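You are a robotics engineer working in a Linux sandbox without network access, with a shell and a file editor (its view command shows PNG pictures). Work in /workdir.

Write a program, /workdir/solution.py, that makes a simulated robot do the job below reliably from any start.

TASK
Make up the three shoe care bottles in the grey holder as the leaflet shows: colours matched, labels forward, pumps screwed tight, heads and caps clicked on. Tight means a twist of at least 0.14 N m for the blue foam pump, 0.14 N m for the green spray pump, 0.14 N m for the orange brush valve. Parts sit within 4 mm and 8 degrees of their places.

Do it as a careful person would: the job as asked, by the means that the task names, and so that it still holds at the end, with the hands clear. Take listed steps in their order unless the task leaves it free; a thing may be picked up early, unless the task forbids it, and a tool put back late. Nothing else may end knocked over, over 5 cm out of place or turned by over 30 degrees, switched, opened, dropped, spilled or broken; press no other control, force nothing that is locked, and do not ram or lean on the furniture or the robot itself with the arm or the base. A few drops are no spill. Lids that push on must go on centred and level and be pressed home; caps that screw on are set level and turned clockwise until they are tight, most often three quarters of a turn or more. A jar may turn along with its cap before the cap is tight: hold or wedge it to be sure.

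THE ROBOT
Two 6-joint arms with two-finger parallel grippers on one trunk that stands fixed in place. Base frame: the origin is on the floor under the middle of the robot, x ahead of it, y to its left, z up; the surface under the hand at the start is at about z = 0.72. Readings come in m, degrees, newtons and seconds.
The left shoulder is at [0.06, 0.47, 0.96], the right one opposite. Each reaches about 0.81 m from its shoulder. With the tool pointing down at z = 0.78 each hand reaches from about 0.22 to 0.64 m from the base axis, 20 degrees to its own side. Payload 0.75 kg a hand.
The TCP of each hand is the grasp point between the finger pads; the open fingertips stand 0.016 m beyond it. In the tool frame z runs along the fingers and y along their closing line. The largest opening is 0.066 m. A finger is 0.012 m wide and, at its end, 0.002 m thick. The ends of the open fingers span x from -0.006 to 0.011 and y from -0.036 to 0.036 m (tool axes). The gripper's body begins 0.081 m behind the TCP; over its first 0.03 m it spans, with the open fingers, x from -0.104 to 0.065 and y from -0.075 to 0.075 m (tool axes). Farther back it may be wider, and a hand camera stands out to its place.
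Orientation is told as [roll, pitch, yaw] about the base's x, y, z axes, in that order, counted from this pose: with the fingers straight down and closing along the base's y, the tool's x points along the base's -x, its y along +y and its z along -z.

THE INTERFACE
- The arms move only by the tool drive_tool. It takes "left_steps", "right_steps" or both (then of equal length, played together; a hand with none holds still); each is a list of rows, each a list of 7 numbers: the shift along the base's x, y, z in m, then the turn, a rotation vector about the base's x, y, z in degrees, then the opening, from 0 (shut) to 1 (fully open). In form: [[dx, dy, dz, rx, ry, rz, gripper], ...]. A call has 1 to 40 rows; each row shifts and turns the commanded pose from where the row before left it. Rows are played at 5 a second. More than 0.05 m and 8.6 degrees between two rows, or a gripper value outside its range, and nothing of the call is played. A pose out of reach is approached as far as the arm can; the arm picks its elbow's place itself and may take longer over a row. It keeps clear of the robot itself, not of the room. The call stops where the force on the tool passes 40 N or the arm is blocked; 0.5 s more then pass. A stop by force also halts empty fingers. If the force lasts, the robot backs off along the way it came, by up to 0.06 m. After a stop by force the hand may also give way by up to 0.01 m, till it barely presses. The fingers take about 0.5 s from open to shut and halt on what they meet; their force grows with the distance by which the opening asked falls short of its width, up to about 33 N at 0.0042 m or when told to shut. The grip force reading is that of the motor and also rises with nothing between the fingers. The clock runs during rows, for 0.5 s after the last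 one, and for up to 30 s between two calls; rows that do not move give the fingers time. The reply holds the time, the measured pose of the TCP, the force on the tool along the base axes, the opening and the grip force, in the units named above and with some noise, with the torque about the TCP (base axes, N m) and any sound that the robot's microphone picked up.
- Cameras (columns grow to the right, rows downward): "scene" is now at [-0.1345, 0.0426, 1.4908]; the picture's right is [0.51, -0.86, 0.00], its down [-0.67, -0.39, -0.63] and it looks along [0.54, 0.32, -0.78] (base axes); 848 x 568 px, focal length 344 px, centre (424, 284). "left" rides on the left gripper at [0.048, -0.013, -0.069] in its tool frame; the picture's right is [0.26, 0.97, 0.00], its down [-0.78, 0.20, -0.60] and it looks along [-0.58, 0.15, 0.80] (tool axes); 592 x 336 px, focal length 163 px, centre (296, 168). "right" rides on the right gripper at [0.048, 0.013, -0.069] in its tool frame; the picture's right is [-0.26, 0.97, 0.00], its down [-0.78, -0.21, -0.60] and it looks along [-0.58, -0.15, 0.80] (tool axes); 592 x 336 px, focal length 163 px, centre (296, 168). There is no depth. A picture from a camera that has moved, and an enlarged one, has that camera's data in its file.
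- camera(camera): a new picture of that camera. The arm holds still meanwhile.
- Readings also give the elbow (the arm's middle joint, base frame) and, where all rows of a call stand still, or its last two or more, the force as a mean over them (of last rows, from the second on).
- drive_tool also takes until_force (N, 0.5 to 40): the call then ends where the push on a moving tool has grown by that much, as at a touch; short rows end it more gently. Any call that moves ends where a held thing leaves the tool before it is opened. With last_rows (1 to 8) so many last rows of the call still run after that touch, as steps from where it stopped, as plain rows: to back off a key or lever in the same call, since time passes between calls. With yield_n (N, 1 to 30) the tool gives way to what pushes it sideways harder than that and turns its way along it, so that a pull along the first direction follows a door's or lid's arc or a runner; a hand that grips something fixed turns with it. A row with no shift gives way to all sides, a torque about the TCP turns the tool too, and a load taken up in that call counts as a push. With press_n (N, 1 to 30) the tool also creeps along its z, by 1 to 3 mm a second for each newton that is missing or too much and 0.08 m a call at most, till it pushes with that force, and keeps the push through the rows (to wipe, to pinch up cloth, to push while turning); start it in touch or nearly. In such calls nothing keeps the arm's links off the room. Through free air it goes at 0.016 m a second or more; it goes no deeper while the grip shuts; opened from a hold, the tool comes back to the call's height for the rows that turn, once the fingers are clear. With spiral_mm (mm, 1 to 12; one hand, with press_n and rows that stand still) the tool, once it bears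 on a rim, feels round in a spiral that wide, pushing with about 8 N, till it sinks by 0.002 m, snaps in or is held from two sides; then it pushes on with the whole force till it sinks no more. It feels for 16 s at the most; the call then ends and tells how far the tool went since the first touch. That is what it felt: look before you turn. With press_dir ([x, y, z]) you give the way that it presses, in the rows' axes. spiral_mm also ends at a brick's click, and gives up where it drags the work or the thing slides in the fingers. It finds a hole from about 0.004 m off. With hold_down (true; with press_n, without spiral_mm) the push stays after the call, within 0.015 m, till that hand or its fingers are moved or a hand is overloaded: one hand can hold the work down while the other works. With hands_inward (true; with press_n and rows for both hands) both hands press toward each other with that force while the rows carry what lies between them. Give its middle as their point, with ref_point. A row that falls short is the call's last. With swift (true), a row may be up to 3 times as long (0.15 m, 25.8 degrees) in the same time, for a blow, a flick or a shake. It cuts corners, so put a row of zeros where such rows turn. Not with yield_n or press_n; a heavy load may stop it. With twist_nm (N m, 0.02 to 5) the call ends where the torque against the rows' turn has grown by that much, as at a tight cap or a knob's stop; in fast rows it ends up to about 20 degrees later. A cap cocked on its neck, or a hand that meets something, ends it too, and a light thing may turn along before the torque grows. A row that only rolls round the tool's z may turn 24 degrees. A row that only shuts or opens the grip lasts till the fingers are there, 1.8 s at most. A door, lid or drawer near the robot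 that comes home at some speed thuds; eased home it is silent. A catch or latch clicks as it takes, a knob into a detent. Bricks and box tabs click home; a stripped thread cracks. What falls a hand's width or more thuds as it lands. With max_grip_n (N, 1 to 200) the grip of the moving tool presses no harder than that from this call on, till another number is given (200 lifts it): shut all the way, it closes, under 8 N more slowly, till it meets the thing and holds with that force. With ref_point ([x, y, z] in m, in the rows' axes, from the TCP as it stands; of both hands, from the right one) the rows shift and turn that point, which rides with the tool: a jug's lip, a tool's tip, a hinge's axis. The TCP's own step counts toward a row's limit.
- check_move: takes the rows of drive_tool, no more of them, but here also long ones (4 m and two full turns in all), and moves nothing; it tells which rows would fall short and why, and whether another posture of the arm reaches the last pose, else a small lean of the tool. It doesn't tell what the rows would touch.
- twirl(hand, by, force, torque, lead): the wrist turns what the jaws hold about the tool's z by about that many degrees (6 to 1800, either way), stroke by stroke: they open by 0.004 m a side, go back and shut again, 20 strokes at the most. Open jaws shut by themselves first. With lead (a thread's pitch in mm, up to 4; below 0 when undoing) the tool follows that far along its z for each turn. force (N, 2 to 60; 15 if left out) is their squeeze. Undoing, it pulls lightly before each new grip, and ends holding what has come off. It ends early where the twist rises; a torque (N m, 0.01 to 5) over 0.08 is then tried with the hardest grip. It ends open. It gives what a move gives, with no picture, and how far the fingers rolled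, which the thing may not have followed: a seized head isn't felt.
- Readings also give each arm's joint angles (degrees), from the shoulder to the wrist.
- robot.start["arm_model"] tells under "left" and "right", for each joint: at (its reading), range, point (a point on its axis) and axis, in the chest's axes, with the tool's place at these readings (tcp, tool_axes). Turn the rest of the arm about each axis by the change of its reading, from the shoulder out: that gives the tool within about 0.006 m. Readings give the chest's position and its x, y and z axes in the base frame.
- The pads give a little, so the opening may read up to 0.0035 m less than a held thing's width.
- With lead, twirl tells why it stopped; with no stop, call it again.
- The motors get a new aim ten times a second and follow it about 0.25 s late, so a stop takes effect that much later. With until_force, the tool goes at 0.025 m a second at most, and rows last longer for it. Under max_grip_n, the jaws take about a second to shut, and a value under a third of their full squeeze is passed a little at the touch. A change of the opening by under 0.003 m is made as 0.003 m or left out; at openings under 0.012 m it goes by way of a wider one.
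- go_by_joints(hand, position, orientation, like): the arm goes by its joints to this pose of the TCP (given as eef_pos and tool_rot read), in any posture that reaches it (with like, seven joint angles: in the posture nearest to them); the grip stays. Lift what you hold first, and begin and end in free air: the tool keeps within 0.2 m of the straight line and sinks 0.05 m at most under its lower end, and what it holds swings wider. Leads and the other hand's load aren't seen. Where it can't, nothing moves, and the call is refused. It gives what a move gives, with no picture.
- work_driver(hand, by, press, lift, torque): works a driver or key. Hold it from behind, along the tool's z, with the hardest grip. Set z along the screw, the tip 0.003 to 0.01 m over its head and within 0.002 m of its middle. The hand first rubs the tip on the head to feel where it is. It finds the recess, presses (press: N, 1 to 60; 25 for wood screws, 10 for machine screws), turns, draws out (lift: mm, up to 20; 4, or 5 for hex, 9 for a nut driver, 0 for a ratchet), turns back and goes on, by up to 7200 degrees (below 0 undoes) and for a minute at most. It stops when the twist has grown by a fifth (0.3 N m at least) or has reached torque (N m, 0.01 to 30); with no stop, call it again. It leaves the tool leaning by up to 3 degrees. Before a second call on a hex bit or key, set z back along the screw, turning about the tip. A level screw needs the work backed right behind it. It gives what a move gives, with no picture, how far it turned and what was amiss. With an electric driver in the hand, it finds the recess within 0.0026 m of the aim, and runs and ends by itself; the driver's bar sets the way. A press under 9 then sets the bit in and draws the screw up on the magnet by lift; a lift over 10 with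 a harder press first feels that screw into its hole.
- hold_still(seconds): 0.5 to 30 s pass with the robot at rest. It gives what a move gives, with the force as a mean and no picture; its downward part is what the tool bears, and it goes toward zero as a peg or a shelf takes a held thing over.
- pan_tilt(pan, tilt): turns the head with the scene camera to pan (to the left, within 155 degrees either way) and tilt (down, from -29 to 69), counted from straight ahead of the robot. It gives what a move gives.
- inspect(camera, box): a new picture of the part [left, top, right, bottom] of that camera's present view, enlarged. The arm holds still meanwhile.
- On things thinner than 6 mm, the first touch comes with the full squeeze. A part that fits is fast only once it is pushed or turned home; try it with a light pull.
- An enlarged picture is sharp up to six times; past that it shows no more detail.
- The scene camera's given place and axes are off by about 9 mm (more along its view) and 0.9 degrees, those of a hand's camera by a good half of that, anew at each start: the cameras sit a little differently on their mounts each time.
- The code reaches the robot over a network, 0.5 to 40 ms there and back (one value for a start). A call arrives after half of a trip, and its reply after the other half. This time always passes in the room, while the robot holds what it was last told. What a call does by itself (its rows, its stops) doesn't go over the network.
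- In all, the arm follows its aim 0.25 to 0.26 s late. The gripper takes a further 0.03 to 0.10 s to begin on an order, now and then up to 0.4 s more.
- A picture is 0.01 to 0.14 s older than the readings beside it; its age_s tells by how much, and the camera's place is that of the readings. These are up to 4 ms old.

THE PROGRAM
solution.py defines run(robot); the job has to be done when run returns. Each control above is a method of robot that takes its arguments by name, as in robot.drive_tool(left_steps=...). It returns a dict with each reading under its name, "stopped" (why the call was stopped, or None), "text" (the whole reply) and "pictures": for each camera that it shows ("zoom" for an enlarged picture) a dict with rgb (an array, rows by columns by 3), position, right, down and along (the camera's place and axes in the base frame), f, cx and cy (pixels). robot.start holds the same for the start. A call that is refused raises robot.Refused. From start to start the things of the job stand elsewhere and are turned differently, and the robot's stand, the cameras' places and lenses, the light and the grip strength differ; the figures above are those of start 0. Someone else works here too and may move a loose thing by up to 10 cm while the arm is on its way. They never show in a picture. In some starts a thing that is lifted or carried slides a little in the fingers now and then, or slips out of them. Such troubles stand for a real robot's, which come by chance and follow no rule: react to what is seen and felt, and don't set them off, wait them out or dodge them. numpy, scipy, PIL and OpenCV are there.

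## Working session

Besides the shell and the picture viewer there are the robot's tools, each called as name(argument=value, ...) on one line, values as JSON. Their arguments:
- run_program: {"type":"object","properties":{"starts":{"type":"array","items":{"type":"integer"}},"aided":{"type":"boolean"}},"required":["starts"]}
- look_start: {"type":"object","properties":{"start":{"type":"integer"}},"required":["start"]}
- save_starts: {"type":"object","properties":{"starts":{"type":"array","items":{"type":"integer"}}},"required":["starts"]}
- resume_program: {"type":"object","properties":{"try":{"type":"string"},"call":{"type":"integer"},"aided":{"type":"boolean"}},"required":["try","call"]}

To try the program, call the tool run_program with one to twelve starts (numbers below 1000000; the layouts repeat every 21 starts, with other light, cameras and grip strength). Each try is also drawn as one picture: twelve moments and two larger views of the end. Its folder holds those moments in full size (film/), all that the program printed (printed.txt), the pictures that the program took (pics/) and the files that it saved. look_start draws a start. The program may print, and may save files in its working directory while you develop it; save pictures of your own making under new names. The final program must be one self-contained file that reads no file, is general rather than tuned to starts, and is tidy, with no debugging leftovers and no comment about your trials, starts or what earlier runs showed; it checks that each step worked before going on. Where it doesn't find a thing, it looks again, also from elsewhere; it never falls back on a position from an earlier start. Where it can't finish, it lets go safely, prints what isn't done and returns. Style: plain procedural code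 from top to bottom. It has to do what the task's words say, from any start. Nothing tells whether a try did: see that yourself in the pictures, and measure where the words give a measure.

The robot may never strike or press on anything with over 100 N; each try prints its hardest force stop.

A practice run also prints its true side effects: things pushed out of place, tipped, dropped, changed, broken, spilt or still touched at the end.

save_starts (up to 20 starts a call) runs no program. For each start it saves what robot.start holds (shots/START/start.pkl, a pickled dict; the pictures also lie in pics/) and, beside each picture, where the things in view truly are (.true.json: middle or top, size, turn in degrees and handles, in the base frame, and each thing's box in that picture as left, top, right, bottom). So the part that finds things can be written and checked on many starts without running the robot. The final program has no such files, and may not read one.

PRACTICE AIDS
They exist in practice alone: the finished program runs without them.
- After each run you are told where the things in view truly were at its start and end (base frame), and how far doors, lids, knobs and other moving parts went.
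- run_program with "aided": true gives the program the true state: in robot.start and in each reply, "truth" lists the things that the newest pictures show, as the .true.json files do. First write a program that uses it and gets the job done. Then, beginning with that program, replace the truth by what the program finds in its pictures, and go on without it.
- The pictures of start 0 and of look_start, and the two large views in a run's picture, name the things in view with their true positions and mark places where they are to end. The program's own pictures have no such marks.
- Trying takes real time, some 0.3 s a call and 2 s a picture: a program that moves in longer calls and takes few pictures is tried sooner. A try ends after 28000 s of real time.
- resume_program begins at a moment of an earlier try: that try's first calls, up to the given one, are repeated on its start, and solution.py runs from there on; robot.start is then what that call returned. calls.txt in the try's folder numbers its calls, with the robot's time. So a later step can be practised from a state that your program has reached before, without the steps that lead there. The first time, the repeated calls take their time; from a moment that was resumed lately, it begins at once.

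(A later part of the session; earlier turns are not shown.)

```bash
cd /workdir; cat src/c_vision.py src/d_arms.py
```

```text
# ---------------------------------------------------------------- pictures and fitting

TONES = COLOURS + ("dark", "light", "white")
LEAST_STEP = np.array([0.07, 0.07, 0.07, 0.10, 0.08, 0.08])


def tone_maps(rgb):
    """For each tone, how strongly each pixel shows it, with the colour cast taken out."""
    image = cv2.GaussianBlur(rgb.astype(np.float32) / 255, (0, 0), 0.7)
    sample = image[::4, ::4].reshape(-1, 3)
    top, low = sample.max(1), sample.min(1)
    greys = sample[(top > 0.25) & (top < 0.97) & (top - low < 0.25 * top)]
    if len(greys) > 200:
        cast = np.median(greys / greys.mean(1, keepdims=True), axis=0) / (1.025, 1.01, 0.965)
        image = image / cast.astype(np.float32)
    red, green, blue = cv2.split(image)
    top = cv2.GaussianBlur(np.maximum(np.maximum(red, green), blue), (0, 0), 5) + 0.06
    least = np.minimum(np.minimum(red, green), blue)
    light = (red + green + blue) / 3 / top
    maps = [np.minimum(blue - green, 0.67 * (blue - red)) / top,
            np.minimum(green - red, green - blue) / top,
            np.minimum(red - green, 2 * (green - blue) + 0.3 * (red - green)) / top]
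    return [np.maximum(m, 0) for m in maps] + [-light, light, least / top]


def lens_of(picture):
    """A picture's camera, with its pose as read: x to the right, y down, z along the view."""
    u, _, vt = np.linalg.svd(np.c_[picture["right"], picture["down"], picture["along"]])
    return Record(pose=frame(picture["position"], u @ vt), f=picture["f"], screens=[],
                  centre=np.array([picture["cx"], picture["cy"]]) - 0.5, size=np.array(np.shape(picture["rgb"])[1::-1]))


def make_view(picture):
    view = lens_of(picture)
    view.maps = tone_maps(np.asarray(picture["rgb"]))
    view.rgb = np.asarray(picture["rgb"])  #DBG
    return view


def project(view, points):
    local = carry(inverse(view.pose), points)
    depth = local[..., 2]
    return view.centre + view.f * local[..., :2] / np.maximum(depth, 1e-3)[..., None], depth


def rays(view, pixels):
    """Directions through the pixels, one unit long along the view."""
    flat = (np.asarray(pixels, float) - view.centre) / view.f
    return np.concatenate([flat, np.ones(flat.shape[:-1] + (1,))], -1) @ view.pose[:3, :3].T


def on_level(view, pixels, z):
    ray = rays(view, pixels)
    return view.pose[:3, 3] + ray * ((z - view.pose[2, 3]) / np.minimum(ray[..., 2], -1e-6))[..., None]


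def in_picture(view, pixels, border=2):
    return np.all((pixels >= border) & (pixels < view.size - border), axis=-1)


def read_map(image, pixels):
    flat = pixels.reshape(-1, 2).astype(np.float32)
    padded = np.zeros((-(-len(flat) // 1024) * 1024 or 1024, 2), np.float32)
    padded[:len(flat)] = flat
    values = cv2.remap(image, padded.reshape(-1, 1024, 2), None, cv2.INTER_LINEAR, borderMode=cv2.BORDER_REPLICATE)
    return values.ravel()[:len(flat)].reshape(pixels.shape[:-1])


def ray_depths(origin, directions, body, piece):
    """Where each ray enters a solid; infinity if it misses."""
    into = inverse(body.pose)
    start, local = carry(into, origin), directions @ into[:3, :3].T
    depths = np.full(len(local), np.inf)
    offset = piece.middle - start
    near = np.flatnonzero(np.sum(np.cross(unit(local), offset) ** 2, axis=1) < piece.radius ** 2)
    if len(near):
        rate = local[near] @ piece.planes[:, :3].T
        cross = -(piece.planes[:, :3] @ start + piece.planes[:, 3]) / np.where(rate == 0, 1e-12, rate)
        enter = np.where(rate < 0, cross, -np.inf).max(1)
        leave = np.where(rate >= 0, cross, np.inf).min(1)
        hit = (enter < leave) & (leave > 0)
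        depths[near[hit]] = enter[hit]
    return depths


def outline(view, points, count):
    """Samples round the outline of a convex set of points: places, pixels, outward normals."""
    pixels, depth = project(view, points)
    keep = depth > 0.012
    points, pixels, depth = points[keep], pixels[keep], depth[keep]
    if len(points) < 3 or np.any(pixels.max(0) < 0) or np.any(pixels.min(0) > view.size):
        return None
    a = cv2.convexHull(pixels.astype(np.float32), returnPoints=False).ravel()
    b = np.roll(a, -1)
    sides = pixels[b] - pixels[a]
    lengths = np.linalg.norm(sides, axis=1) + 1e-9
    ends = np.cumsum(lengths)
    step = np.clip(ends[-1] / count, 2.0, 12.0)
    along = np.arange(step / 2, ends[-1], step)
    k = np.searchsorted(ends, along)
    part = 1 - (ends[k] - along) / lengths[k]
    a, b = a[k], b[k]
    share = part * depth[a] / (part * depth[a] + (1 - part) * depth[b])
    places = points[a] + share[:, None] * (points[b] - points[a])
    normals = sides[k][:, ::-1] * (1, -1) / lengths[k, None]
    spots = pixels[a] + part[:, None] * sides[k]
    keep = in_picture(view, spots, 4)
    return (places[keep], spots[keep], normals[keep]) if keep.any() else None


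def visible_edges(view, bodies, others):
    """The bodies' edges that should show in the view, given everything that can hide them."""
    eye = view.pose[:3, 3]
    found, pieces = [], []
    for index, body in enumerate(bodies):
        facing = [m for m in body.marks
                  if unit(carry(inverse(body.pose), eye) - m.points.mean(0)) @ m.normal > 0.2]
        for piece in [s for s in body.solids if s.tone] + facing:
            samples = outline(view, carry(body.pose, piece.points), 70)
            if samples is not None:
                tags = (index, TONES.index(piece.tone), len(pieces), hasattr(piece, "normal"))
                found.append(np.c_[samples[0], samples[1], samples[2], np.tile(tags, (len(samples[0]), 1))])
                pieces.append(piece)
    table = np.vstack(found) if found else np.zeros((0, 11))
    owner, tone, source, flat = table[:, 7:].T.astype(int)
    pixels, normals = table[:, 3:5], table[:, 5:7]
    depth = np.tile(project(view, table[:, :3])[1], 2)
    probes = rays(view, np.vstack([pixels + 2.5 * normals, pixels - 1.5 * normals]))
    hidden = np.zeros(len(probes), bool)
    behind, behind_tone = np.full(len(probes), np.inf), np.full(len(probes), -1)
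    numbers = {piece: k for k, piece in enumerate(pieces)}
    for body in bodies + [b for b in others + view.screens if b not in bodies]:
        own_mark = np.tile((flat == 1) & np.array([b is body for b in bodies])[owner], 2)
        for piece in body.solids:
            hits = ray_depths(eye, probes, body, piece)
            hits[(np.tile(source, 2) == numbers.get(piece, -1)) | own_mark] = np.inf
            hidden |= hits < depth - 0.3 * MM
            nearer = hits < behind
            behind[nearer], behind_tone[nearer] = hits[nearer], TONES.index(piece.tone) if piece.tone else -1
    count = len(table)
    keep = ~hidden[:count] & ~hidden[count:] & (behind_tone[:count] != tone)
    visible_edges.pieces = [pieces[k] for k in source[keep]]  #DBG
    return Record(places=table[keep, :3], normals=normals[keep], owner=owner[keep], tone=tone[keep])


def edge_steps(view, tone, inner, outer):
    """How well the pairs of pixels look like the two sides of an edge of each tone, from 0 up."""
    steps = np.zeros(inner.shape[:-1], np.float32)
    for k in np.unique(tone):
        inside, outside = read_map(view.maps[k], inner[tone == k]), read_map(view.maps[k], outer[tone == k])
        step = (inside - outside) / LEAST_STEP[k]
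        steps[tone == k] = step * (outside < 0.8 * inside) if k < len(COLOURS) else step
    return np.maximum(steps, 0)


def match_edges(view, pixels, normals, tone, reach):
    """For each expected edge, how far along its normal the picture shows it (nan: not at all)."""
    reach = np.maximum(reach, 2.5)[:, None]
    offsets = np.linspace(-1, 1, 33) * reach
    gap = np.maximum(1.25, reach / 10)
    line = pixels[:, None] + offsets[..., None] * normals[:, None]
    across, along = (gap * normals)[:, None], (normals[:, ::-1] * (1, -1))[:, None]
    steps = sum(edge_steps(view, tone, line - across + s * along, line + across + s * along) for s in (-0.7, 0.7)) / 2
    before, here, after = steps[:, :-2], steps[:, 1:-1], steps[:, 2:]
    peaks = (here >= before) & (here > after) & (here > 0.5) & in_picture(view, line[:, 1:-1])
    merit = peaks * np.minimum(here, 3) ** 0.7 * np.exp(-(offsets[:, 1:-1] / reach) ** 2)
    rows, best = np.arange(len(pixels)), merit.argmax(1)
    a, b, c = before[rows, best], here[rows, best], after[rows, best]
    found = offsets[rows, best + 1] + (a - c) / np.minimum(a - 2 * b + c, -1e-6) * reach[:, 0] / 32
    return np.where(merit[rows, best] > 0, found, np.nan)


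def likely(shift_mm, turn_deg, axes=np.eye(3)):
    """The covariance of a motion, from how far along and about each axis it is likely to go."""
    both = np.kron(np.eye(2), axes)
    sigma = np.r_[np.broadcast_to(shift_mm, 3) * MM, np.broadcast_to(turn_deg, 3) * DEG] + 1e-6
    return both * sigma ** 2 @ both.T


def mover(members, pivot, spread):
    """Views or bodies that may move as one."""
    return Record(members=members, pivot=np.array(pivot, float), twist=np.zeros(6), spread=spread)


def edge_residuals(view, bodies, others, reach_mm):
    edges = visible_edges(view, bodies, others)
    edges.pixels, edges.depth = project(view, edges.places)
    edges.scale = view.f * MM / np.maximum(edges.depth, 0.05)
    edges.miss = match_edges(view, edges.pixels, edges.normals, edges.tone, reach_mm * edges.scale)
    return edges


def fit(views, bodies, others, movers, reaches):
    """Moves the movers till the bodies' edges lie on those in the views.

    Each mover is left with its twist and the covariance that remains. Returns, per body, how many
    edge samples should show and how many do.
    """
    starts = {member: member.pose for mv in movers for member in mv.members}
    prior = np.zeros((6 * len(movers),) * 2)
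    for k, mv in enumerate(movers):
        prior[6 * k:6 * k + 6, 6 * k:6 * k + 6] = np.linalg.inv(mv.spread)
    twist, normal = np.ravel([mv.twist for mv in movers]), prior

    def apply_twists():
        for member, pose in starts.items():
            member.pose = pose
        for k, mv in enumerate(movers):
            mv.twist = twist[6 * k:6 * k + 6]
            for member in mv.members:
                member.pose = motion(mv.twist, mv.pivot) @ member.pose

    apply_twists()
    for reach in reaches:
        rows, misses, noise, gate = [], [], [], []
        for view in views:
            edges = edge_residuals(view, bodies, others, reach)
            seen = ~np.isnan(edges.miss)
            flat = np.sum(edges.normals * (edges.pixels - view.centre), axis=1) / view.f
            pull = np.c_[edges.normals, -flat] @ view.pose[:3, :3].T * (view.f / edges.depth)[:, None]
            jacobian = np.zeros((len(pull), len(prior)))
            for k, mv in enumerate(movers):
                moves = np.array([body in mv.members for body in bodies], float)[edges.owner]
                moves -= view in mv.members
                lever = edges.places - mv.pivot - mv.twist[:3]
                jacobian[:, 6 * k:6 * k + 6] = np.c_[pull, np.cross(lever, pull)] * moves[:, None]
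            rows.append(jacobian[seen])
            misses.append(edges.miss[seen])
            noise.append((np.hypot(1.0, 0.5 * edges.scale) * np.where(edges.tone < 3, 1, 1.6))[seen])
            gate.append(np.maximum(0.7, 0.3 * reach * edges.scale)[seen])
        rows, misses, noise, gate = map(np.concatenate, (rows, misses, noise, gate))
        step = np.zeros(len(prior))
        for widen in (3, 2, 1.4, 1, 1):
            weight = 1 / (1 + ((misses - rows @ step) / (gate * widen)) ** 2) ** 2 / np.maximum(noise, gate) ** 2
            normal = prior + rows.T * weight @ rows
            step = np.linalg.solve(normal, rows.T * weight @ misses - prior @ twist)
        twist += step
        apply_twists()
    expected, agreed = np.zeros(len(bodies)), np.zeros(len(bodies))
    for view in views:
        edges = edge_residuals(view, bodies, others, 1.5)
        good = np.abs(np.nan_to_num(edges.miss, nan=99)) < np.maximum(1.2, 0.6 * edges.scale)
        expected += np.bincount(edges.owner, minlength=len(bodies))
        agreed += np.bincount(edges.owner[good], minlength=len(bodies))
    for k, mv in enumerate(movers):
        mv.remains = np.linalg.inv(normal)[6 * k:6 * k + 6, 6 * k:6 * k + 6]
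    return Record(expected=expected, agreed=agreed, share=agreed / np.maximum(expected, 1))


def motion_scores(view, edges, motions, blur):
    """Scores each of the motions by how well the moved edges lie on the picture's, within a blur in pixels."""
    if not len(edges.places):
        return np.zeros(len(motions))
    pick = slice(None, None, len(edges.places) // 250 + 1)
    pixels = project(view, carry(motions, edges.places[pick]))[0].swapaxes(0, 1)
    across = blur * edges.normals[pick, None]
    steps = edge_steps(view, edges.tone[pick], pixels - across, pixels + across)
    return np.mean(np.minimum(steps, np.where(edges.tone[pick] < 3, 3, 2)[:, None]) * in_picture(view, pixels), axis=0)


def search(views, bodies, others, spread, pivot, reach_mm):
    """The motion, within a spread, that best lays the bodies on the pictures."""
    draws, twist = np.random.default_rng(0).normal(size=(2000, 6)) @ np.linalg.cholesky(spread).T, np.zeros(6)
    sights = [(view, visible_edges(view, bodies, others)) for view in views]
    for scale, share in ((1.3, 1), (0.45, 0.7), (0.15, 0.4)):
        twists, scores = twist + scale * draws, np.zeros(len(draws))
        axes = Rotation.from_rotvec(twists[:, 3:]).as_matrix()
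        motions = frame(pivot + twists[:, :3] - axes @ pivot, axes)
        for view, edges in sights:
            if len(edges.places):
                blur = share * reach_mm * MM * view.f / np.median(project(view, edges.places)[1])
                scores += len(edges.places) * motion_scores(view, edges, motions, max(blur, 1.5))
        twist = twists[scores.argmax()] if scores.any() else twist
    return twist


def clear_sight(view, points, bodies):
    """Which of the points the camera sees, with none of the bodies in the way."""
    pixels, depth = project(view, points)
    seen = in_picture(view, pixels, 4) & (depth > 0.03)
    eye = view.pose[:3, 3]
    for body in bodies + view.screens:
        for piece in body.solids:
            seen[seen] = ray_depths(eye, points[seen] - eye, body, piece) > 0.995
    return seen


# ---------------------------------------------------------------- the arms
# Joint angles are waist, shoulder, elbow, forearm roll, wrist pitch and wrist roll. "Read" poses
# are those that the motors report; "true" ones have the calibration applied.

UPPER_ARM, FOREARM, HAND_LENGTH, ELBOW_BEND = np.hypot(0.3, 0.06), 0.3, 0.2, np.arctan2(0.06, 0.3)
WRIST_TO_TOOL = np.array([[0, 0, 1.0], [0, 1, 0], [-1, 0, 0]])
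JOINT_LOW = np.array([-110, -90, 36, -160, 14, -165]) * DEG
JOINT_HIGH = np.array([110, 66, 165, 160, 120, 165]) * DEG
STIFFNESS = np.array([43, 265, 227, 10, 37, 10.0])
SAG = np.array([0, 0.15, 0.2, 0.3, 0, 0]) * DEG
FRICTION = np.array([0.2, 0.15, 0.2, 0.13, 0.08, 0.25]) * DEG
LOAD_FRICTION = np.array([0, 0.09, 0.085, 0, 0, 0]) * DEG
JERK = np.array([0.05, 0.08, 0.09, 0.13, 0.24, 0.12]) * DEG
FULL_OPENING = 0.066
FELL_SHORT = "the arm fell short"

# The calibration: joint zeros, joint flex per N m, the arm's base, the camera's mount, a local rest.
ZEROS, FLEX, BASE, MOUNT, LOCAL = (slice(k, k + 6) for k in range(0, 30, 6))
CALIBRATION_SIGMA = np.r_[np.full(6, 2.0 * DEG), np.array([0, 0.15, 0.6, 0.6, 0.8, 0]) * DEG,
                          np.array([14, 14, 3]) * MM, np.array([0.15, 0.15, 1.2]) * DEG,
                          np.full(3, 6 * MM), np.full(3, 0.45 * DEG), np.full(3, 1.0 * MM), np.full(3, 0.25 * DEG)]


def read_tool(reply, name):
    roll, pitch, yaw = np.array(reply[name + "_tool_rot"]) * DEG
    return frame(reply[name + "_eef_pos"], about(2, yaw) @ about(1, pitch) @ about(0, roll) @ np.diag([-1.0, 1, -1]))


def make_arm(start, name, side):
    lens = lens_of(start["pictures"][name])
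    arm = Record(name=name, side=side, shoulder=np.array([0.06, 0.47 * side, 0.96]), lens=lens,
                 mount=inverse(read_tool(start, name)) @ lens.pose, looked_from=np.zeros(6),
                 state=np.zeros(30), spread=np.diag(CALIBRATION_SIGMA ** 2 + 1e-14),
                 friction=np.ones(6), servo_spread=np.tile(np.diag([(0.4 * DEG) ** 2, 0.3 ** 2]), (6, 1, 1)),
                 opening=FULL_OPENING, load=None, in_hand=None)
    arm.aim = dead_band(arm, joints_for(arm, read_tool(start, name)))[0]
    return arm


def other_arm(cell, arm):
    return cell.arms[arm is cell.arms[0]]


def links(arm, q):
    """The tool's read pose, with each joint's place and axis, at joint angles q."""
    waist = about(2, q[..., 0])
    elbow = arm.shoulder + (waist @ about(1, q[..., 1] + ELBOW_BEND))[..., 2] * UPPER_ARM
    forearm = waist @ about(1, q[..., 1] + q[..., 2] - np.pi / 2)
    wrist = elbow + forearm[..., 0] * FOREARM
    rolled = forearm @ about(0, q[..., 3])
    hand = rolled @ about(1, q[..., 4])
    shoulder = arm.shoulder + 0 * elbow
    return Record(tool=frame(wrist + hand[..., 0] * HAND_LENGTH, hand @ about(0, q[..., 5]) @ WRIST_TO_TOOL),
                  places=np.stack([shoulder, shoulder, elbow, wrist, wrist, wrist], -2),
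                  axes=np.stack([waist[..., 2], waist[..., 1], waist[..., 1], forearm[..., 0], rolled[..., 1], hand[..., 0]], -2))


def joints_for(arm, tool):
    """The joint angles that give a read pose; the elbow is straight where that is out of reach."""
    wrist = tool[..., :3, 3] - tool[..., :3, 2] * HAND_LENGTH - arm.shoulder
    cosine = (np.sum(wrist ** 2, -1) - UPPER_ARM ** 2 - FOREARM ** 2) / (2 * UPPER_ARM * FOREARM)
    bend = np.arccos(np.clip(cosine, -1, 1))
    lean = (np.arctan2(np.hypot(wrist[..., 0], wrist[..., 1]), wrist[..., 2])
            - np.arctan2(FOREARM * np.sin(bend), UPPER_ARM + FOREARM * np.cos(bend)))
    forearm = about(2, heading(wrist)) @ about(1, lean + bend - np.pi / 2)
    rest = np.swapaxes(forearm, -1, -2) @ tool[..., :3, :3] @ WRIST_TO_TOOL.T
    return np.stack([heading(wrist), lean - ELBOW_BEND, bend + ELBOW_BEND,
                     np.arctan2(rest[..., 1, 0], -rest[..., 2, 0]), np.arccos(np.clip(rest[..., 0, 0], -1, 1)),
                     np.arctan2(rest[..., 0, 1], rest[..., 0, 2])], -1)


def joint_room(q):
    return np.minimum(q - JOINT_LOW, JOINT_HIGH - q).min(-1)


def joint_loads(chain, point, force):
    """The torques on the joints from a force at a point of the hand."""
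    return np.sum(np.cross(point[..., None, :] - chain.places, np.asarray(force)[..., None, :]) * chain.axes, -1)


def weight_loads(arm, q):
    chain = links(arm, q)
    shoulder, elbow, wrist = (chain.places[..., k, :] for k in (0, 2, 3))
    loads = joint_loads(chain, carry(chain.tool, (-0.012, 0, -0.115)), -7.4 * UP)
    loads += joint_loads(chain, (elbow + wrist) / 2, -7.4 * UP) * (np.arange(6) < 3)
    loads += joint_loads(chain, (shoulder + elbow) / 2, -7.8 * UP) * (np.arange(6) < 2)
    if arm.load is not None and arm.load.kind == "bottle":
        loads += joint_loads(chain, chain.tool[..., :3, 3], -1.2 * UP)
    return loads


def true_tool(arm, q, state=None):
    state = arm.state if state is None else state
    tool = links(arm, q + state[ZEROS] + state[FLEX] * weight_loads(arm, q)).tool
    tool = motion(state[BASE], np.array([0.45, 0, TABLE_Z])) @ tool
    return frame(tool[..., :3, 3] + state[LOCAL][:3], turn(state[LOCAL][3:]) @ tool[..., :3, :3])


def true_mount(arm, state=None):
    return motion((arm.state if state is None else state)[MOUNT], arm.mount[:3, 3]) @ arm.mount


def joints_to_reach(arm, tool):
    """The joint readings at which the tool truly has these poses."""
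    tool = frame(tool[..., :3, 3] - arm.state[LOCAL][:3], turn(-arm.state[LOCAL][3:]) @ tool[..., :3, :3])
    q = joints_for(arm, inverse(motion(arm.state[BASE], np.array([0.45, 0, TABLE_Z]))) @ tool) - arm.state[ZEROS]
    return q - arm.state[FLEX] * weight_loads(arm, q - arm.state[FLEX] * weight_loads(arm, q))


def tool_pose(position, towards=0.0, lean=0.0, roll=0.0):
    """The tool pointing down, leant out towards a heading and rolled about its own axis."""
    return frame(position, about(2, towards) @ about(1, -np.asarray(lean)) @ np.diag([-1.0, 1, -1]) @ about(2, roll))


def take_readings(cell, reply):
    for arm in cell.arms:
        arm.q = joints_for(arm, read_tool(reply, arm.name))
        arm.width = reply[arm.name + "_width"]
        arm.force, arm.torque = np.array(reply[arm.name + "_ft_force"]), np.array(reply[arm.name + "_wrist_torque"])
        place_hand(arm)
    cell.reply = reply


def place_hand(arm):
    arm.tool = true_tool(arm, arm.q)
    if arm.load is not None:
        arm.load.pose = arm.tool @ arm.in_hand


def dead_band(arm, q):
    """The aim that would hold the joints at q without friction, and how far friction lets it stray."""
    loads = weight_loads(arm, q)
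    return q - SAG * loads, arm.friction * (FRICTION + LOAD_FRICTION * np.abs(loads))


def play(cell, arm, aims, openings=None, **options):
    """Sends joint aims to the arm as rows. Returns why it was stopped, if it was."""
    poses = links(arm, np.vstack([arm.aim, aims])).tool
    openings = np.broadcast_to(arm.opening if openings is None else openings, len(aims))
    rows, reached = [], []
    for start, end, aim, opening in zip(poses, poses[1:], aims, openings):
        twist = twist_between(start, end)
        count = int(max(np.linalg.norm(twist[:3]) / 0.048, np.linalg.norm(twist[3:]) / (8.4 * DEG))) + 1
        rows += [[*map(float, np.r_[twist[:3], twist[3:] / DEG] / count), float(np.clip(opening / FULL_OPENING, 0, 1))]] * count
        reached += [aim] * count
    arm.aim, arm.opening = aims[-1], openings[-1]
    for first in range(0, len(rows), 40):
        take_readings(cell, cell.robot.drive_tool(**{arm.name + "_steps": rows[first:first + 40]}, **options))
        trace(cell, arm, "play", len(rows), options)  #DBG
        astray = np.abs(arm.q - reached[first:first + 40][-1])[:3].max() > 9 * DEG
        if cell.reply["stopped"] or astray:
            lose_aim(arm)
            return cell.reply["stopped"] or FELL_SHORT
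    return None


def lose_aim(arm):
    """After a stop the aim is only known to be near the arm."""
    arm.aim = dead_band(arm, arm.q)[0]
    arm.servo_spread[:, 0, 0] += (1.0 * DEG) ** 2


def led_aims(arm, path):
    """Aims that take the joints along a path, leading each by its friction; and the last lead."""
    behind, ways = arm.q, []
    for q in path:
        behind = np.clip(behind, q - 0.03 * DEG, q + 0.03 * DEG)
        ways.append((q - behind) / (0.03 * DEG))
    middle, band = dead_band(arm, path)
    return middle + band * ways, (band * ways)[-1]


def follow(cell, arm, path, free=True, **options):
    """Takes the joints along a path, and in free air learns their friction from where they stop.

    The aim then goes to the middle of the friction's band, where the joints do not creep.
    """
    start, path = arm.q, np.atleast_2d(path)
    aims, lead = led_aims(arm, path)
    stopped = play(cell, arm, np.vstack([aims, aims[-1], aims[-1], aims[-1] - lead]), **options)
    log('      err', ((arm.q - path[-1]) / DEG).round(2), 'way', np.sign(lead), tw(twist_between(links(arm, path[-1]).tool, links(arm, arm.q).tool))[:3], arm.friction)  #DBG
    if free and not stopped:
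        driven, moved = np.abs(lead) > 0.99 * dead_band(arm, path[-1])[1], np.abs(arm.q - start)
        overshoot = np.where(driven | (moved > 0.1 * DEG), arm.q - path[-1], 0)
        overshoot -= 2 * JERK * np.sign(lead) * driven * (moved < 0.25 * np.abs(path[-1] - start))
        arm.servo_spread[:, 0, 0] += (0.6 * JERK + 0.003 * moved.max()) ** 2
        arm.servo_spread[:, 1, 1] += (0.005 + 0.05 * moved.max()) ** 2
        rates = np.c_[np.ones(6), lead / arm.friction]
        shared = np.einsum("jab,jb->ja", arm.servo_spread, rates)
        gain = shared / (np.sum(shared * rates, 1) + JERK ** 2)[:, None] * (overshoot != 0)[:, None]
        arm.aim = arm.aim + gain[:, 0] * overshoot
        arm.friction = np.clip(arm.friction - gain[:, 1] * overshoot, 0.5, 1.8)
        arm.servo_spread -= gain[:, :, None] * shared[:, None]
    return stopped


def eased(count):
    """Fractions of a way that start and end slowly."""
    rate = np.minimum(np.minimum(np.arange(1, count + 1), 0.8 * np.arange(count, 0, -1) - 0.4), 3)
    return np.cumsum(rate) / rate.sum()


def line(start, end, step=0.01):
    """Poses along the straight way between two poses, about a step apart."""
    twist = twist_between(start, end)
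    count = int(max(np.linalg.norm(twist[:3]) / step, np.linalg.norm(twist[3:]) / (5 * DEG))) + 2
    return np.array([motion(twist * part, start[:3, 3]) @ start for part in eased(count)])


def settle(cell, arm, goal, point, within, tries=8):
    """Corrects the tool till a point that rides with it is where the goal puts it, sideways above all.

    Each joint moves in small jerks, so a correction uses only those that it needs.
    """
    weights = np.array([1, 1, 0.35, 0.02, 0.02, 0.02])
    for _ in range(tries):
        chain, place = links(arm, arm.q), carry(arm.tool, point)
        miss = np.r_[carry(goal, point) - place, twist_between(arm.tool, goal)[3:]] * weights
        if np.linalg.norm(miss) < within:
            return True
        rates = (np.c_[np.cross(chain.axes, carry(chain.tool, point) - chain.places), chain.axes] * weights).T
        options = []
        for used in list(itertools.product((0, 1), repeat=6))[1:]:
            step = np.linalg.solve((rates * used).T @ (rates * used) + 1e-4 * np.eye(6), (rates * used).T @ miss)
            options.append((np.sum((miss - rates @ step) ** 2) + 0.5 * np.sum((rates * JERK * used) ** 2) + 2e-3 * step @ step, step))
        follow(cell, arm, arm.q + min(options, key=lambda option: option[0])[1])
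    return False


def move_straight(cell, arm, goal, step=0.01, **options):
    return follow(cell, arm, joints_to_reach(arm, line(arm.tool, goal, step)), **options)


def set_opening(cell, arm, opening, **options):
    play(cell, arm, np.tile(arm.aim, (4, 1)), opening, **options)
```

```bash
cd /workdir; cat src/e_look.py
```

```text
# ---------------------------------------------------------------- looking

def hand_body(arm, margin=1.5):
    return thing("hand", pose=arm.tool, solids=hand_shape(arm.width, margin))


def finger_body(tool, width):
    return thing("fingers", pose=tool, solids=finger_shape(width, 1.5))


def limb_bodies(arm):
    """The upper arm and the forearm, as things that may hide others."""
    chain = links(arm, arm.q + arm.state[ZEROS])
    return [thing("limb", pose=frame(chain.places[k], swing(UP, chain.places[k + 1] - chain.places[k])),
                  solids=[block((-55, -55, -50), (55, 55, 320))]) for k in (1, 2)]


def placed(cell):
    """Everything whose place is known."""
    return [body for body in [cell.holder, cell.rack, *cell.parts] if body.pose is not None]


def corners(centre, half):
    return centre + np.array(list(itertools.product((-1, 1), repeat=3))) * half


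def take_view(cell, arm=None, points=None):
    """A picture from a hand's camera or the scene camera, enlarged round the points if any are given."""
    name = arm.name if arm else "scene"
    lens = arm.lens if arm else cell.lens
    lens.pose = arm.tool @ true_mount(arm) if arm else lens.pose
    if points is None:
        picture = cell.robot.camera(camera=name)["pictures"][name]
    else:
        pixels = np.clip(project(lens, points)[0], 0, lens.size)
        half = np.clip((np.ptp(pixels, axis=0) / lens.size).max(), 1 / 6, 0.98) * lens.size / 2
        centre = np.clip((pixels.max(0) + pixels.min(0)) / 2, half, lens.size - half)
        picture = cell.robot.inspect(camera=name, box=[int(v) for v in np.r_[centre - half, centre + half]])["pictures"]["zoom"]
    return view_from(cell, arm, picture)


def view_from(cell, arm, picture):
    view = make_view(picture)
    view.arm = arm
    if arm:
        arm.q = joints_for(arm, view.pose @ inverse(arm.mount))
        place_hand(arm)
        view.pose = arm.tool @ true_mount(arm)
    else:
        view.pose = cell.lens.pose
    view.screens = [finger_body(each.tool, each.width) if each is arm else hand_body(each) for each in cell.arms]
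    view.screens += [limb for each in cell.arms if each is not arm for limb in limb_bodies(each)]
    return view


def camera_rates(arm):
    """How the hand's camera moves with each figure of the calibration."""
    poses = [true_tool(arm, arm.q, state) @ true_mount(arm, state) for state in arm.state + 1e-5 * np.eye(31, 30)]
    return np.array([twist_between(poses[-1], pose) for pose in poses[:-1]]).T / 1e-5


def forget_local(arm):
    """The calibration's local rest holds only near the posture in which it was measured."""
    keep = np.ones(30)
    keep[LOCAL] = np.exp(-np.abs(arm.q - arm.looked_from).max() / (25 * DEG) - 0.03)
    arm.spread = arm.spread * np.outer(keep, keep) + np.diag((1 - keep ** 2) * CALIBRATION_SIGMA ** 2)
    arm.looked_from = arm.q


def learn(arm, rates, camera):
    """Takes a fitted camera pose into the arm's calibration."""
    gain = arm.spread @ rates.T @ np.linalg.inv(camera.spread)
    arm.state = arm.state + gain @ camera.twist
    arm.spread = arm.spread - gain @ (camera.spread - camera.remains) @ gain.T


def hull_points(body):
    return np.vstack([piece.points for piece in body.solids])


def core(body):
    """The middle of a part's coloured body."""
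    return carry(body.pose, body.solids[0].middle)


def standing(body):
    return abs(body.pose[2, 2]) > 0.99


def flat_on_table(body):
    """Whether a thing stands or lies square on the table."""
    square = standing(body) or abs(body.pose[2, 2]) < 0.02
    return square and abs(carry(body.pose, hull_points(body))[:, 2].min() - TABLE_Z) < 0.8 * MM


def slack(cell, body, scale=1.0):
    """How far a thing may be from where it is thought to be."""
    for arm in cell.arms:
        if body is arm.load:
            return likely(np.array([0.7, 0.4, 0.7]) * scale, np.array([0.5, 1.0, 0.5]) * scale, arm.tool[:3, :3])
    if body is cell.holder:
        return likely(0, 0)
    if body is cell.rack:
        return likely((0.3, 0.3, 0), (0, 0, 0.15))
    if flat_on_table(body):
        return likely((scale, scale, 0.03), (0.02, 0.02, 2 * scale))
    return likely(0.5 * scale, (0.3 if standing(body) else 1.2) * scale)


def merit_of(result):
    return 2 * result.agreed[0] - result.expected[0]


def refit(cell, body, views):
    """Tries poses round a thing's present one, and keeps the one that fits the views best."""
    start, others, tries = body.pose, placed(cell), []
    for scale in (0, 3, 8):
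        body.pose = start
        moved = mover([body], core(body), slack(cell, body, max(scale, 1)))
        if scale:
            moved.twist = search(views, [body], others, moved.spread, moved.pivot, 0.4 * scale)
            body.pose, moved.twist = motion(moved.twist, moved.pivot) @ start, np.zeros(6)
        result = fit(views, [body], others, [moved], (3, 2, 1.2, 1.0) if scale else ())
        tries.append((merit_of(result) - 2 * scale, result.share[0], body.pose))
    log("  refit", body.name, *[f"{m:.0f} {s:.2f} {tw(twist_between(start, p))}" for m, s, p in tries])  #DBG
    _, share, pose = max(tries, key=lambda each: each[0])
    body.pose = pose if share > 0.5 else start
    return share


def refine(cell, views, focus=(), scale=2.0):
    """Fits the cameras and the known things to views of one moment. Things in focus may be further off.

    Each thing is left with the number of edge samples that should show, and the share of them that do.
    Returns whether the views as a whole fit.
    """
    for body in placed(cell):
        body.expected, body.share = 0, 0
    bodies = [b for b in placed(cell) if any(in_picture(v, project(v, carry(b.pose, hull_points(b)))[0]).any() for v in views)]
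    loads = [arm.load for arm in cell.arms]
    before = {member: member.pose for member in views + bodies + [s for v in views for s in v.screens]}
    head = mover([v for v in views if not v.arm], cell.lens.pose[:3, 3], cell.lens_spread + likely(0.15, 0.008))
    hands, reach = {}, 2.5 * scale if focus else 2.5
    for number, arm in enumerate(cell.arms):
        own = [v for v in views if v.arm is arm]
        if own or arm.load in bodies:
            forget_local(arm)
            rates = camera_rates(arm)
            riders = [v.screens[number] for v in views] + [b for b in bodies if b is arm.load]
            hand = hands[arm] = mover(own + riders, (arm.tool @ true_mount(arm))[:3, 3], rates @ arm.spread @ rates.T + likely(0.05, 0.02))
            hand.rates = rates
            if own and np.sqrt(np.trace(hand.spread[:3, :3]) + 0.06 * np.trace(hand.spread[3:, 3:])) > 5 * MM:
                hand.twist = -search(own[:1], [b for b in bodies if b not in loads], [], hand.spread, hand.pivot, 6.0)
                reach = max(reach, 9)
    movers = [mover([b], core(b), slack(cell, b, scale if b in focus else 1.0)) for b in bodies]
    reaches = [r for r in (9, 6, 4) if r < 1.3 * reach] + [2.5, 1.5, 1.0]
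    result = fit(views, bodies, [], movers + [head, *hands.values()], reaches)
    note_fit(cell, views, bodies, result, hands, head, movers)  #DBG
    good = result.share > 0.5
    if result.agreed[good].sum() < max(40, 0.35 * result.expected.sum()):
        for member, pose in before.items():
            member.pose = pose
        return False
    cell.lens.pose, cell.lens_spread = motion(head.twist, head.pivot) @ cell.lens.pose, head.remains
    for body, moved, expected, share in zip(bodies, movers, result.expected, result.share):
        body.expected, body.share = expected, share
        if share < 0.5 and body not in loads:
            body.pose = before[body]
        if body.colour and expected > 30 and share < (0.7 if body in focus else 0.45):
            body.share = refit(cell, body, views)
    for arm, hand in hands.items():
        learn(arm, hand.rates, hand)
        if arm.load is not None:
            arm.in_hand = inverse(true_tool(arm, arm.q)) @ arm.load.pose
        place_hand(arm)
    return True


def calibrate_mount(arm, view):
    """Finds from the fingertips in a view where the camera sits on its hand."""
    fingers = thing("fingers", pose=frame(), solids=finger_shape(arm.width))
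    lens = Record(**{**vars(view), "pose": arm.mount, "screens": []})
    camera = mover([lens], arm.mount[:3, 3], np.diag(CALIBRATION_SIGMA[MOUNT] ** 2))
    camera.twist = -search([lens], [fingers], [], camera.spread, camera.pivot, 4.0)
    if fit([lens], [fingers], [], [camera], (4, 3, 2, 1.5, 1.0, 0.7)).share[0] < 0.65:
        return False
    camera.remains = camera.remains + likely(0.3, 0)
    learn(arm, np.eye(30)[MOUNT], camera)
    return True


# ---------------------------------------------------------------- finding things

def unexplained(view, colour, pale, bodies):
    """Pixels, a few millimetres apart, in patches of the colour that no known thing accounts for."""
    strength = view.maps[TONES.index(colour)]
    mask = ((strength > 0.11) & (strength < 0.36) if pale else strength > 0.27).astype(np.uint8)
    scale = view.f * MM / np.linalg.norm(on_level(view, view.centre, TABLE_Z) - view.pose[:3, 3])
    known = np.zeros_like(mask)
    for body in bodies:
        for piece in body.solids + body.marks:
            pixels, depth = project(view, carry(body.pose, piece.points))
            if piece.tone == colour and depth.min() > 0.01:
                cv2.fillConvexPoly(known, cv2.convexHull(np.clip(pixels, -5000, 5000).round().astype(np.int32)), 1)
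    disc = cv2.getStructuringElement(cv2.MORPH_ELLIPSE, (int(np.clip(5 * scale, 3, 25)) | 1,) * 2)
    mask = cv2.morphologyEx(mask & ~cv2.dilate(known, disc), cv2.MORPH_OPEN, disc)
    step = int(np.clip(2.2 * scale, 1, 12))
    rows, columns = np.nonzero(cv2.dilate(mask, disc)[::step, ::step])
    return np.c_[columns, rows] * float(step), max(1.3, 1.8 * scale)


def resting_axes(kind, fallen):
    """The ways in which a thing of this kind may stand or lie."""
    def lying(headings, tilts):
        return [about(2, h * DEG) @ about(1, t * DEG) for h in headings for t in tilts]
    if kind == "holder":
        return list(about(2, np.array([-3, 0, 3]) * DEG))
    if kind == "bottle":
        return list(about(2, np.arange(0, 90, 9) * DEG))
    if kind == "pump":
        return lying(range(0, 360, 12), (90, 60, 115)) + [np.eye(3)]
    return [np.eye(3)] + lying(range(0, 180, 15), (90,) if fallen else ())


def guesses(view, body, pixels, blur, fallen=False):
    """The best few poses that put the body's middle on one of the pixels, resting on the table."""
    centre, found = body.solids[0].middle, []
    for axes in resting_axes(body.kind, fallen):
        height = ((centre - hull_points(body)) @ axes[2]).max()
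        spots = on_level(view, pixels, TABLE_Z + height)
        spots = spots[(spots[:, 0] > 0.15) & (spots[:, 0] < 0.78) & (np.abs(spots[:, 1]) < 0.75)]
        patches = np.unique(np.floor(spots[:, :2] / 0.09), axis=0, return_inverse=True)[1].ravel()
        for patch in np.unique(patches):
            near = spots[patches == patch]
            body.pose = frame(near.mean(0) - axes @ centre, axes)
            scores = motion_scores(view, visible_edges(view, [body], []), frame(near - near.mean(0)), blur)
            found.append((scores.max(), near[scores.argmax()], axes))
    best = []
    for _, spot, axes in sorted(found, key=lambda guess: -guess[0]):
        alike = [a for s, a in best if np.linalg.norm(s - spot) < 0.015]
        if len(best) < 5 and len(alike) < 3 and all(a[:, 2] @ axes[:, 2] < 0.9 for a in alike):
            best.append((spot, axes))
    body.pose = None
    return [frame(spot - axes @ centre, axes) for spot, axes in best]


def find(cell, part, views, fallen=False):
    """Looks for a part in the views, and gives it the pose that fits them all best."""
    part.pose = None
    others, best, best_merit = placed(cell), None, 15
    for view in views:
        for guess in guesses(view, part, *unexplained(view, part.colour, part.kind == "cap", others), fallen):
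            part.pose = guess
            for on_table in [True] * bool(flat_on_table(part)) + [False] * (part.kind == "pump"):
                part.pose = guess
                free = likely((4, 4, 15), 12, swing(UP, unit(core(part) - view.pose[:3, 3])))
                own = fit([view], [part], others, [mover([part], core(part), slack(cell, part, 5) if on_table else free)], (6, 4, 3, 2, 1.2))
                if own.share[0] > 0.5:
                    result = fit(views, [part], others, [mover([part], core(part), slack(cell, part, 4))], (9, 6, 4, 2.5, 1.5, 1.0))
                    merit = merit_of(result) * (1 if on_table else 0.85)
                    note_guess(cell, part, own, result, views.index(view))  #DBG
                    if merit > best_merit:
                        best, best_merit, share = part.pose, merit, result.share[0]
        if best is not None and share > 0.7 and best_merit > 75:
            break
    part.pose = best
    return best is not None


def find_holder(cell, view):
    """Finds the holder, and the rack beside it."""
    holder, rack, scores = cell.holder, cell.rack, []
    for holder.pose in guesses(view, holder, np.mgrid[:view.size[0]:2.5, :view.size[1]:2.5].reshape(2, -1).T, 2.0):
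        result = fit([view], [holder], [], [mover([holder], core(holder), likely(6, (1, 1, 3)))], (8, 6, 4, 3))
        scores.append((result.share[0], holder.pose))
    share, pose = max(scores, key=lambda score: score[0], default=(0, None))
    holder.pose = None
    if share > 0.4:
        holder.pose = frame(on_level(view, project(view, pose[:3, 3])[0], TABLE_Z), about(2, heading(pose[:3, 0])))
        rack.pose = holder.pose @ frame((-0.073, -0.225, 0))
        rack.pose = motion(search([view], [rack], [], likely((12, 12, 0), (0, 0, 2)), core(rack), 7.0), core(rack)) @ rack.pose
    return holder.pose is not None


def calibrate_scene(cell, views):
    """Fits the scene camera to the holder and the rack, which stand flat on the table."""
    head = mover(views, cell.lens.pose[:3, 3], likely(12, 1.0))
    flat = [mover([body], core(body), likely((8, 8, 0), (0, 0, 2))) for body in (cell.holder, cell.rack)]
    result = fit(views, [cell.holder, cell.rack], [], flat + [head], (8, 6, 4, 3, 2, 1.5, 1.0))
    cell.lens.pose, cell.lens_spread = views[0].pose, likely(2.0, 0.2)
    return result.share[0] > 0.5


def label_evidence(bottle, view, bodies):
    """For each face of a bottle, how many points of a label's white bands are in sight, and how many are white."""
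    grid = np.array([(-21.3, y, z) for y in np.linspace(-12, 12, 5) for z in (14, 20, 26, 32, 67, 71, 74)]) * MM
    counts = np.zeros((4, 2))
    for face in range(4):
        pose = bottle.pose @ frame(axes=about(2, face * np.pi / 2))
        points = carry(pose, grid)
        sights = view.pose[:3, 3] - points
        slant = unit(sights) @ -pose[:3, 0]
        width = slant * 42 * MM * view.f / np.linalg.norm(sights, axis=1)
        seen = clear_sight(view, points, bodies) & (slant > 0.2) & (width > 10)
        strength = read_map(view.maps[TONES.index(bottle.colour)], project(view, points[seen])[0])
        white = read_map(view.maps[TONES.index("white")], project(view, points[seen])[0])
        counts[face] = seen.sum(), np.sum((strength < 0.16) & (white > 0.55))
    return counts
```

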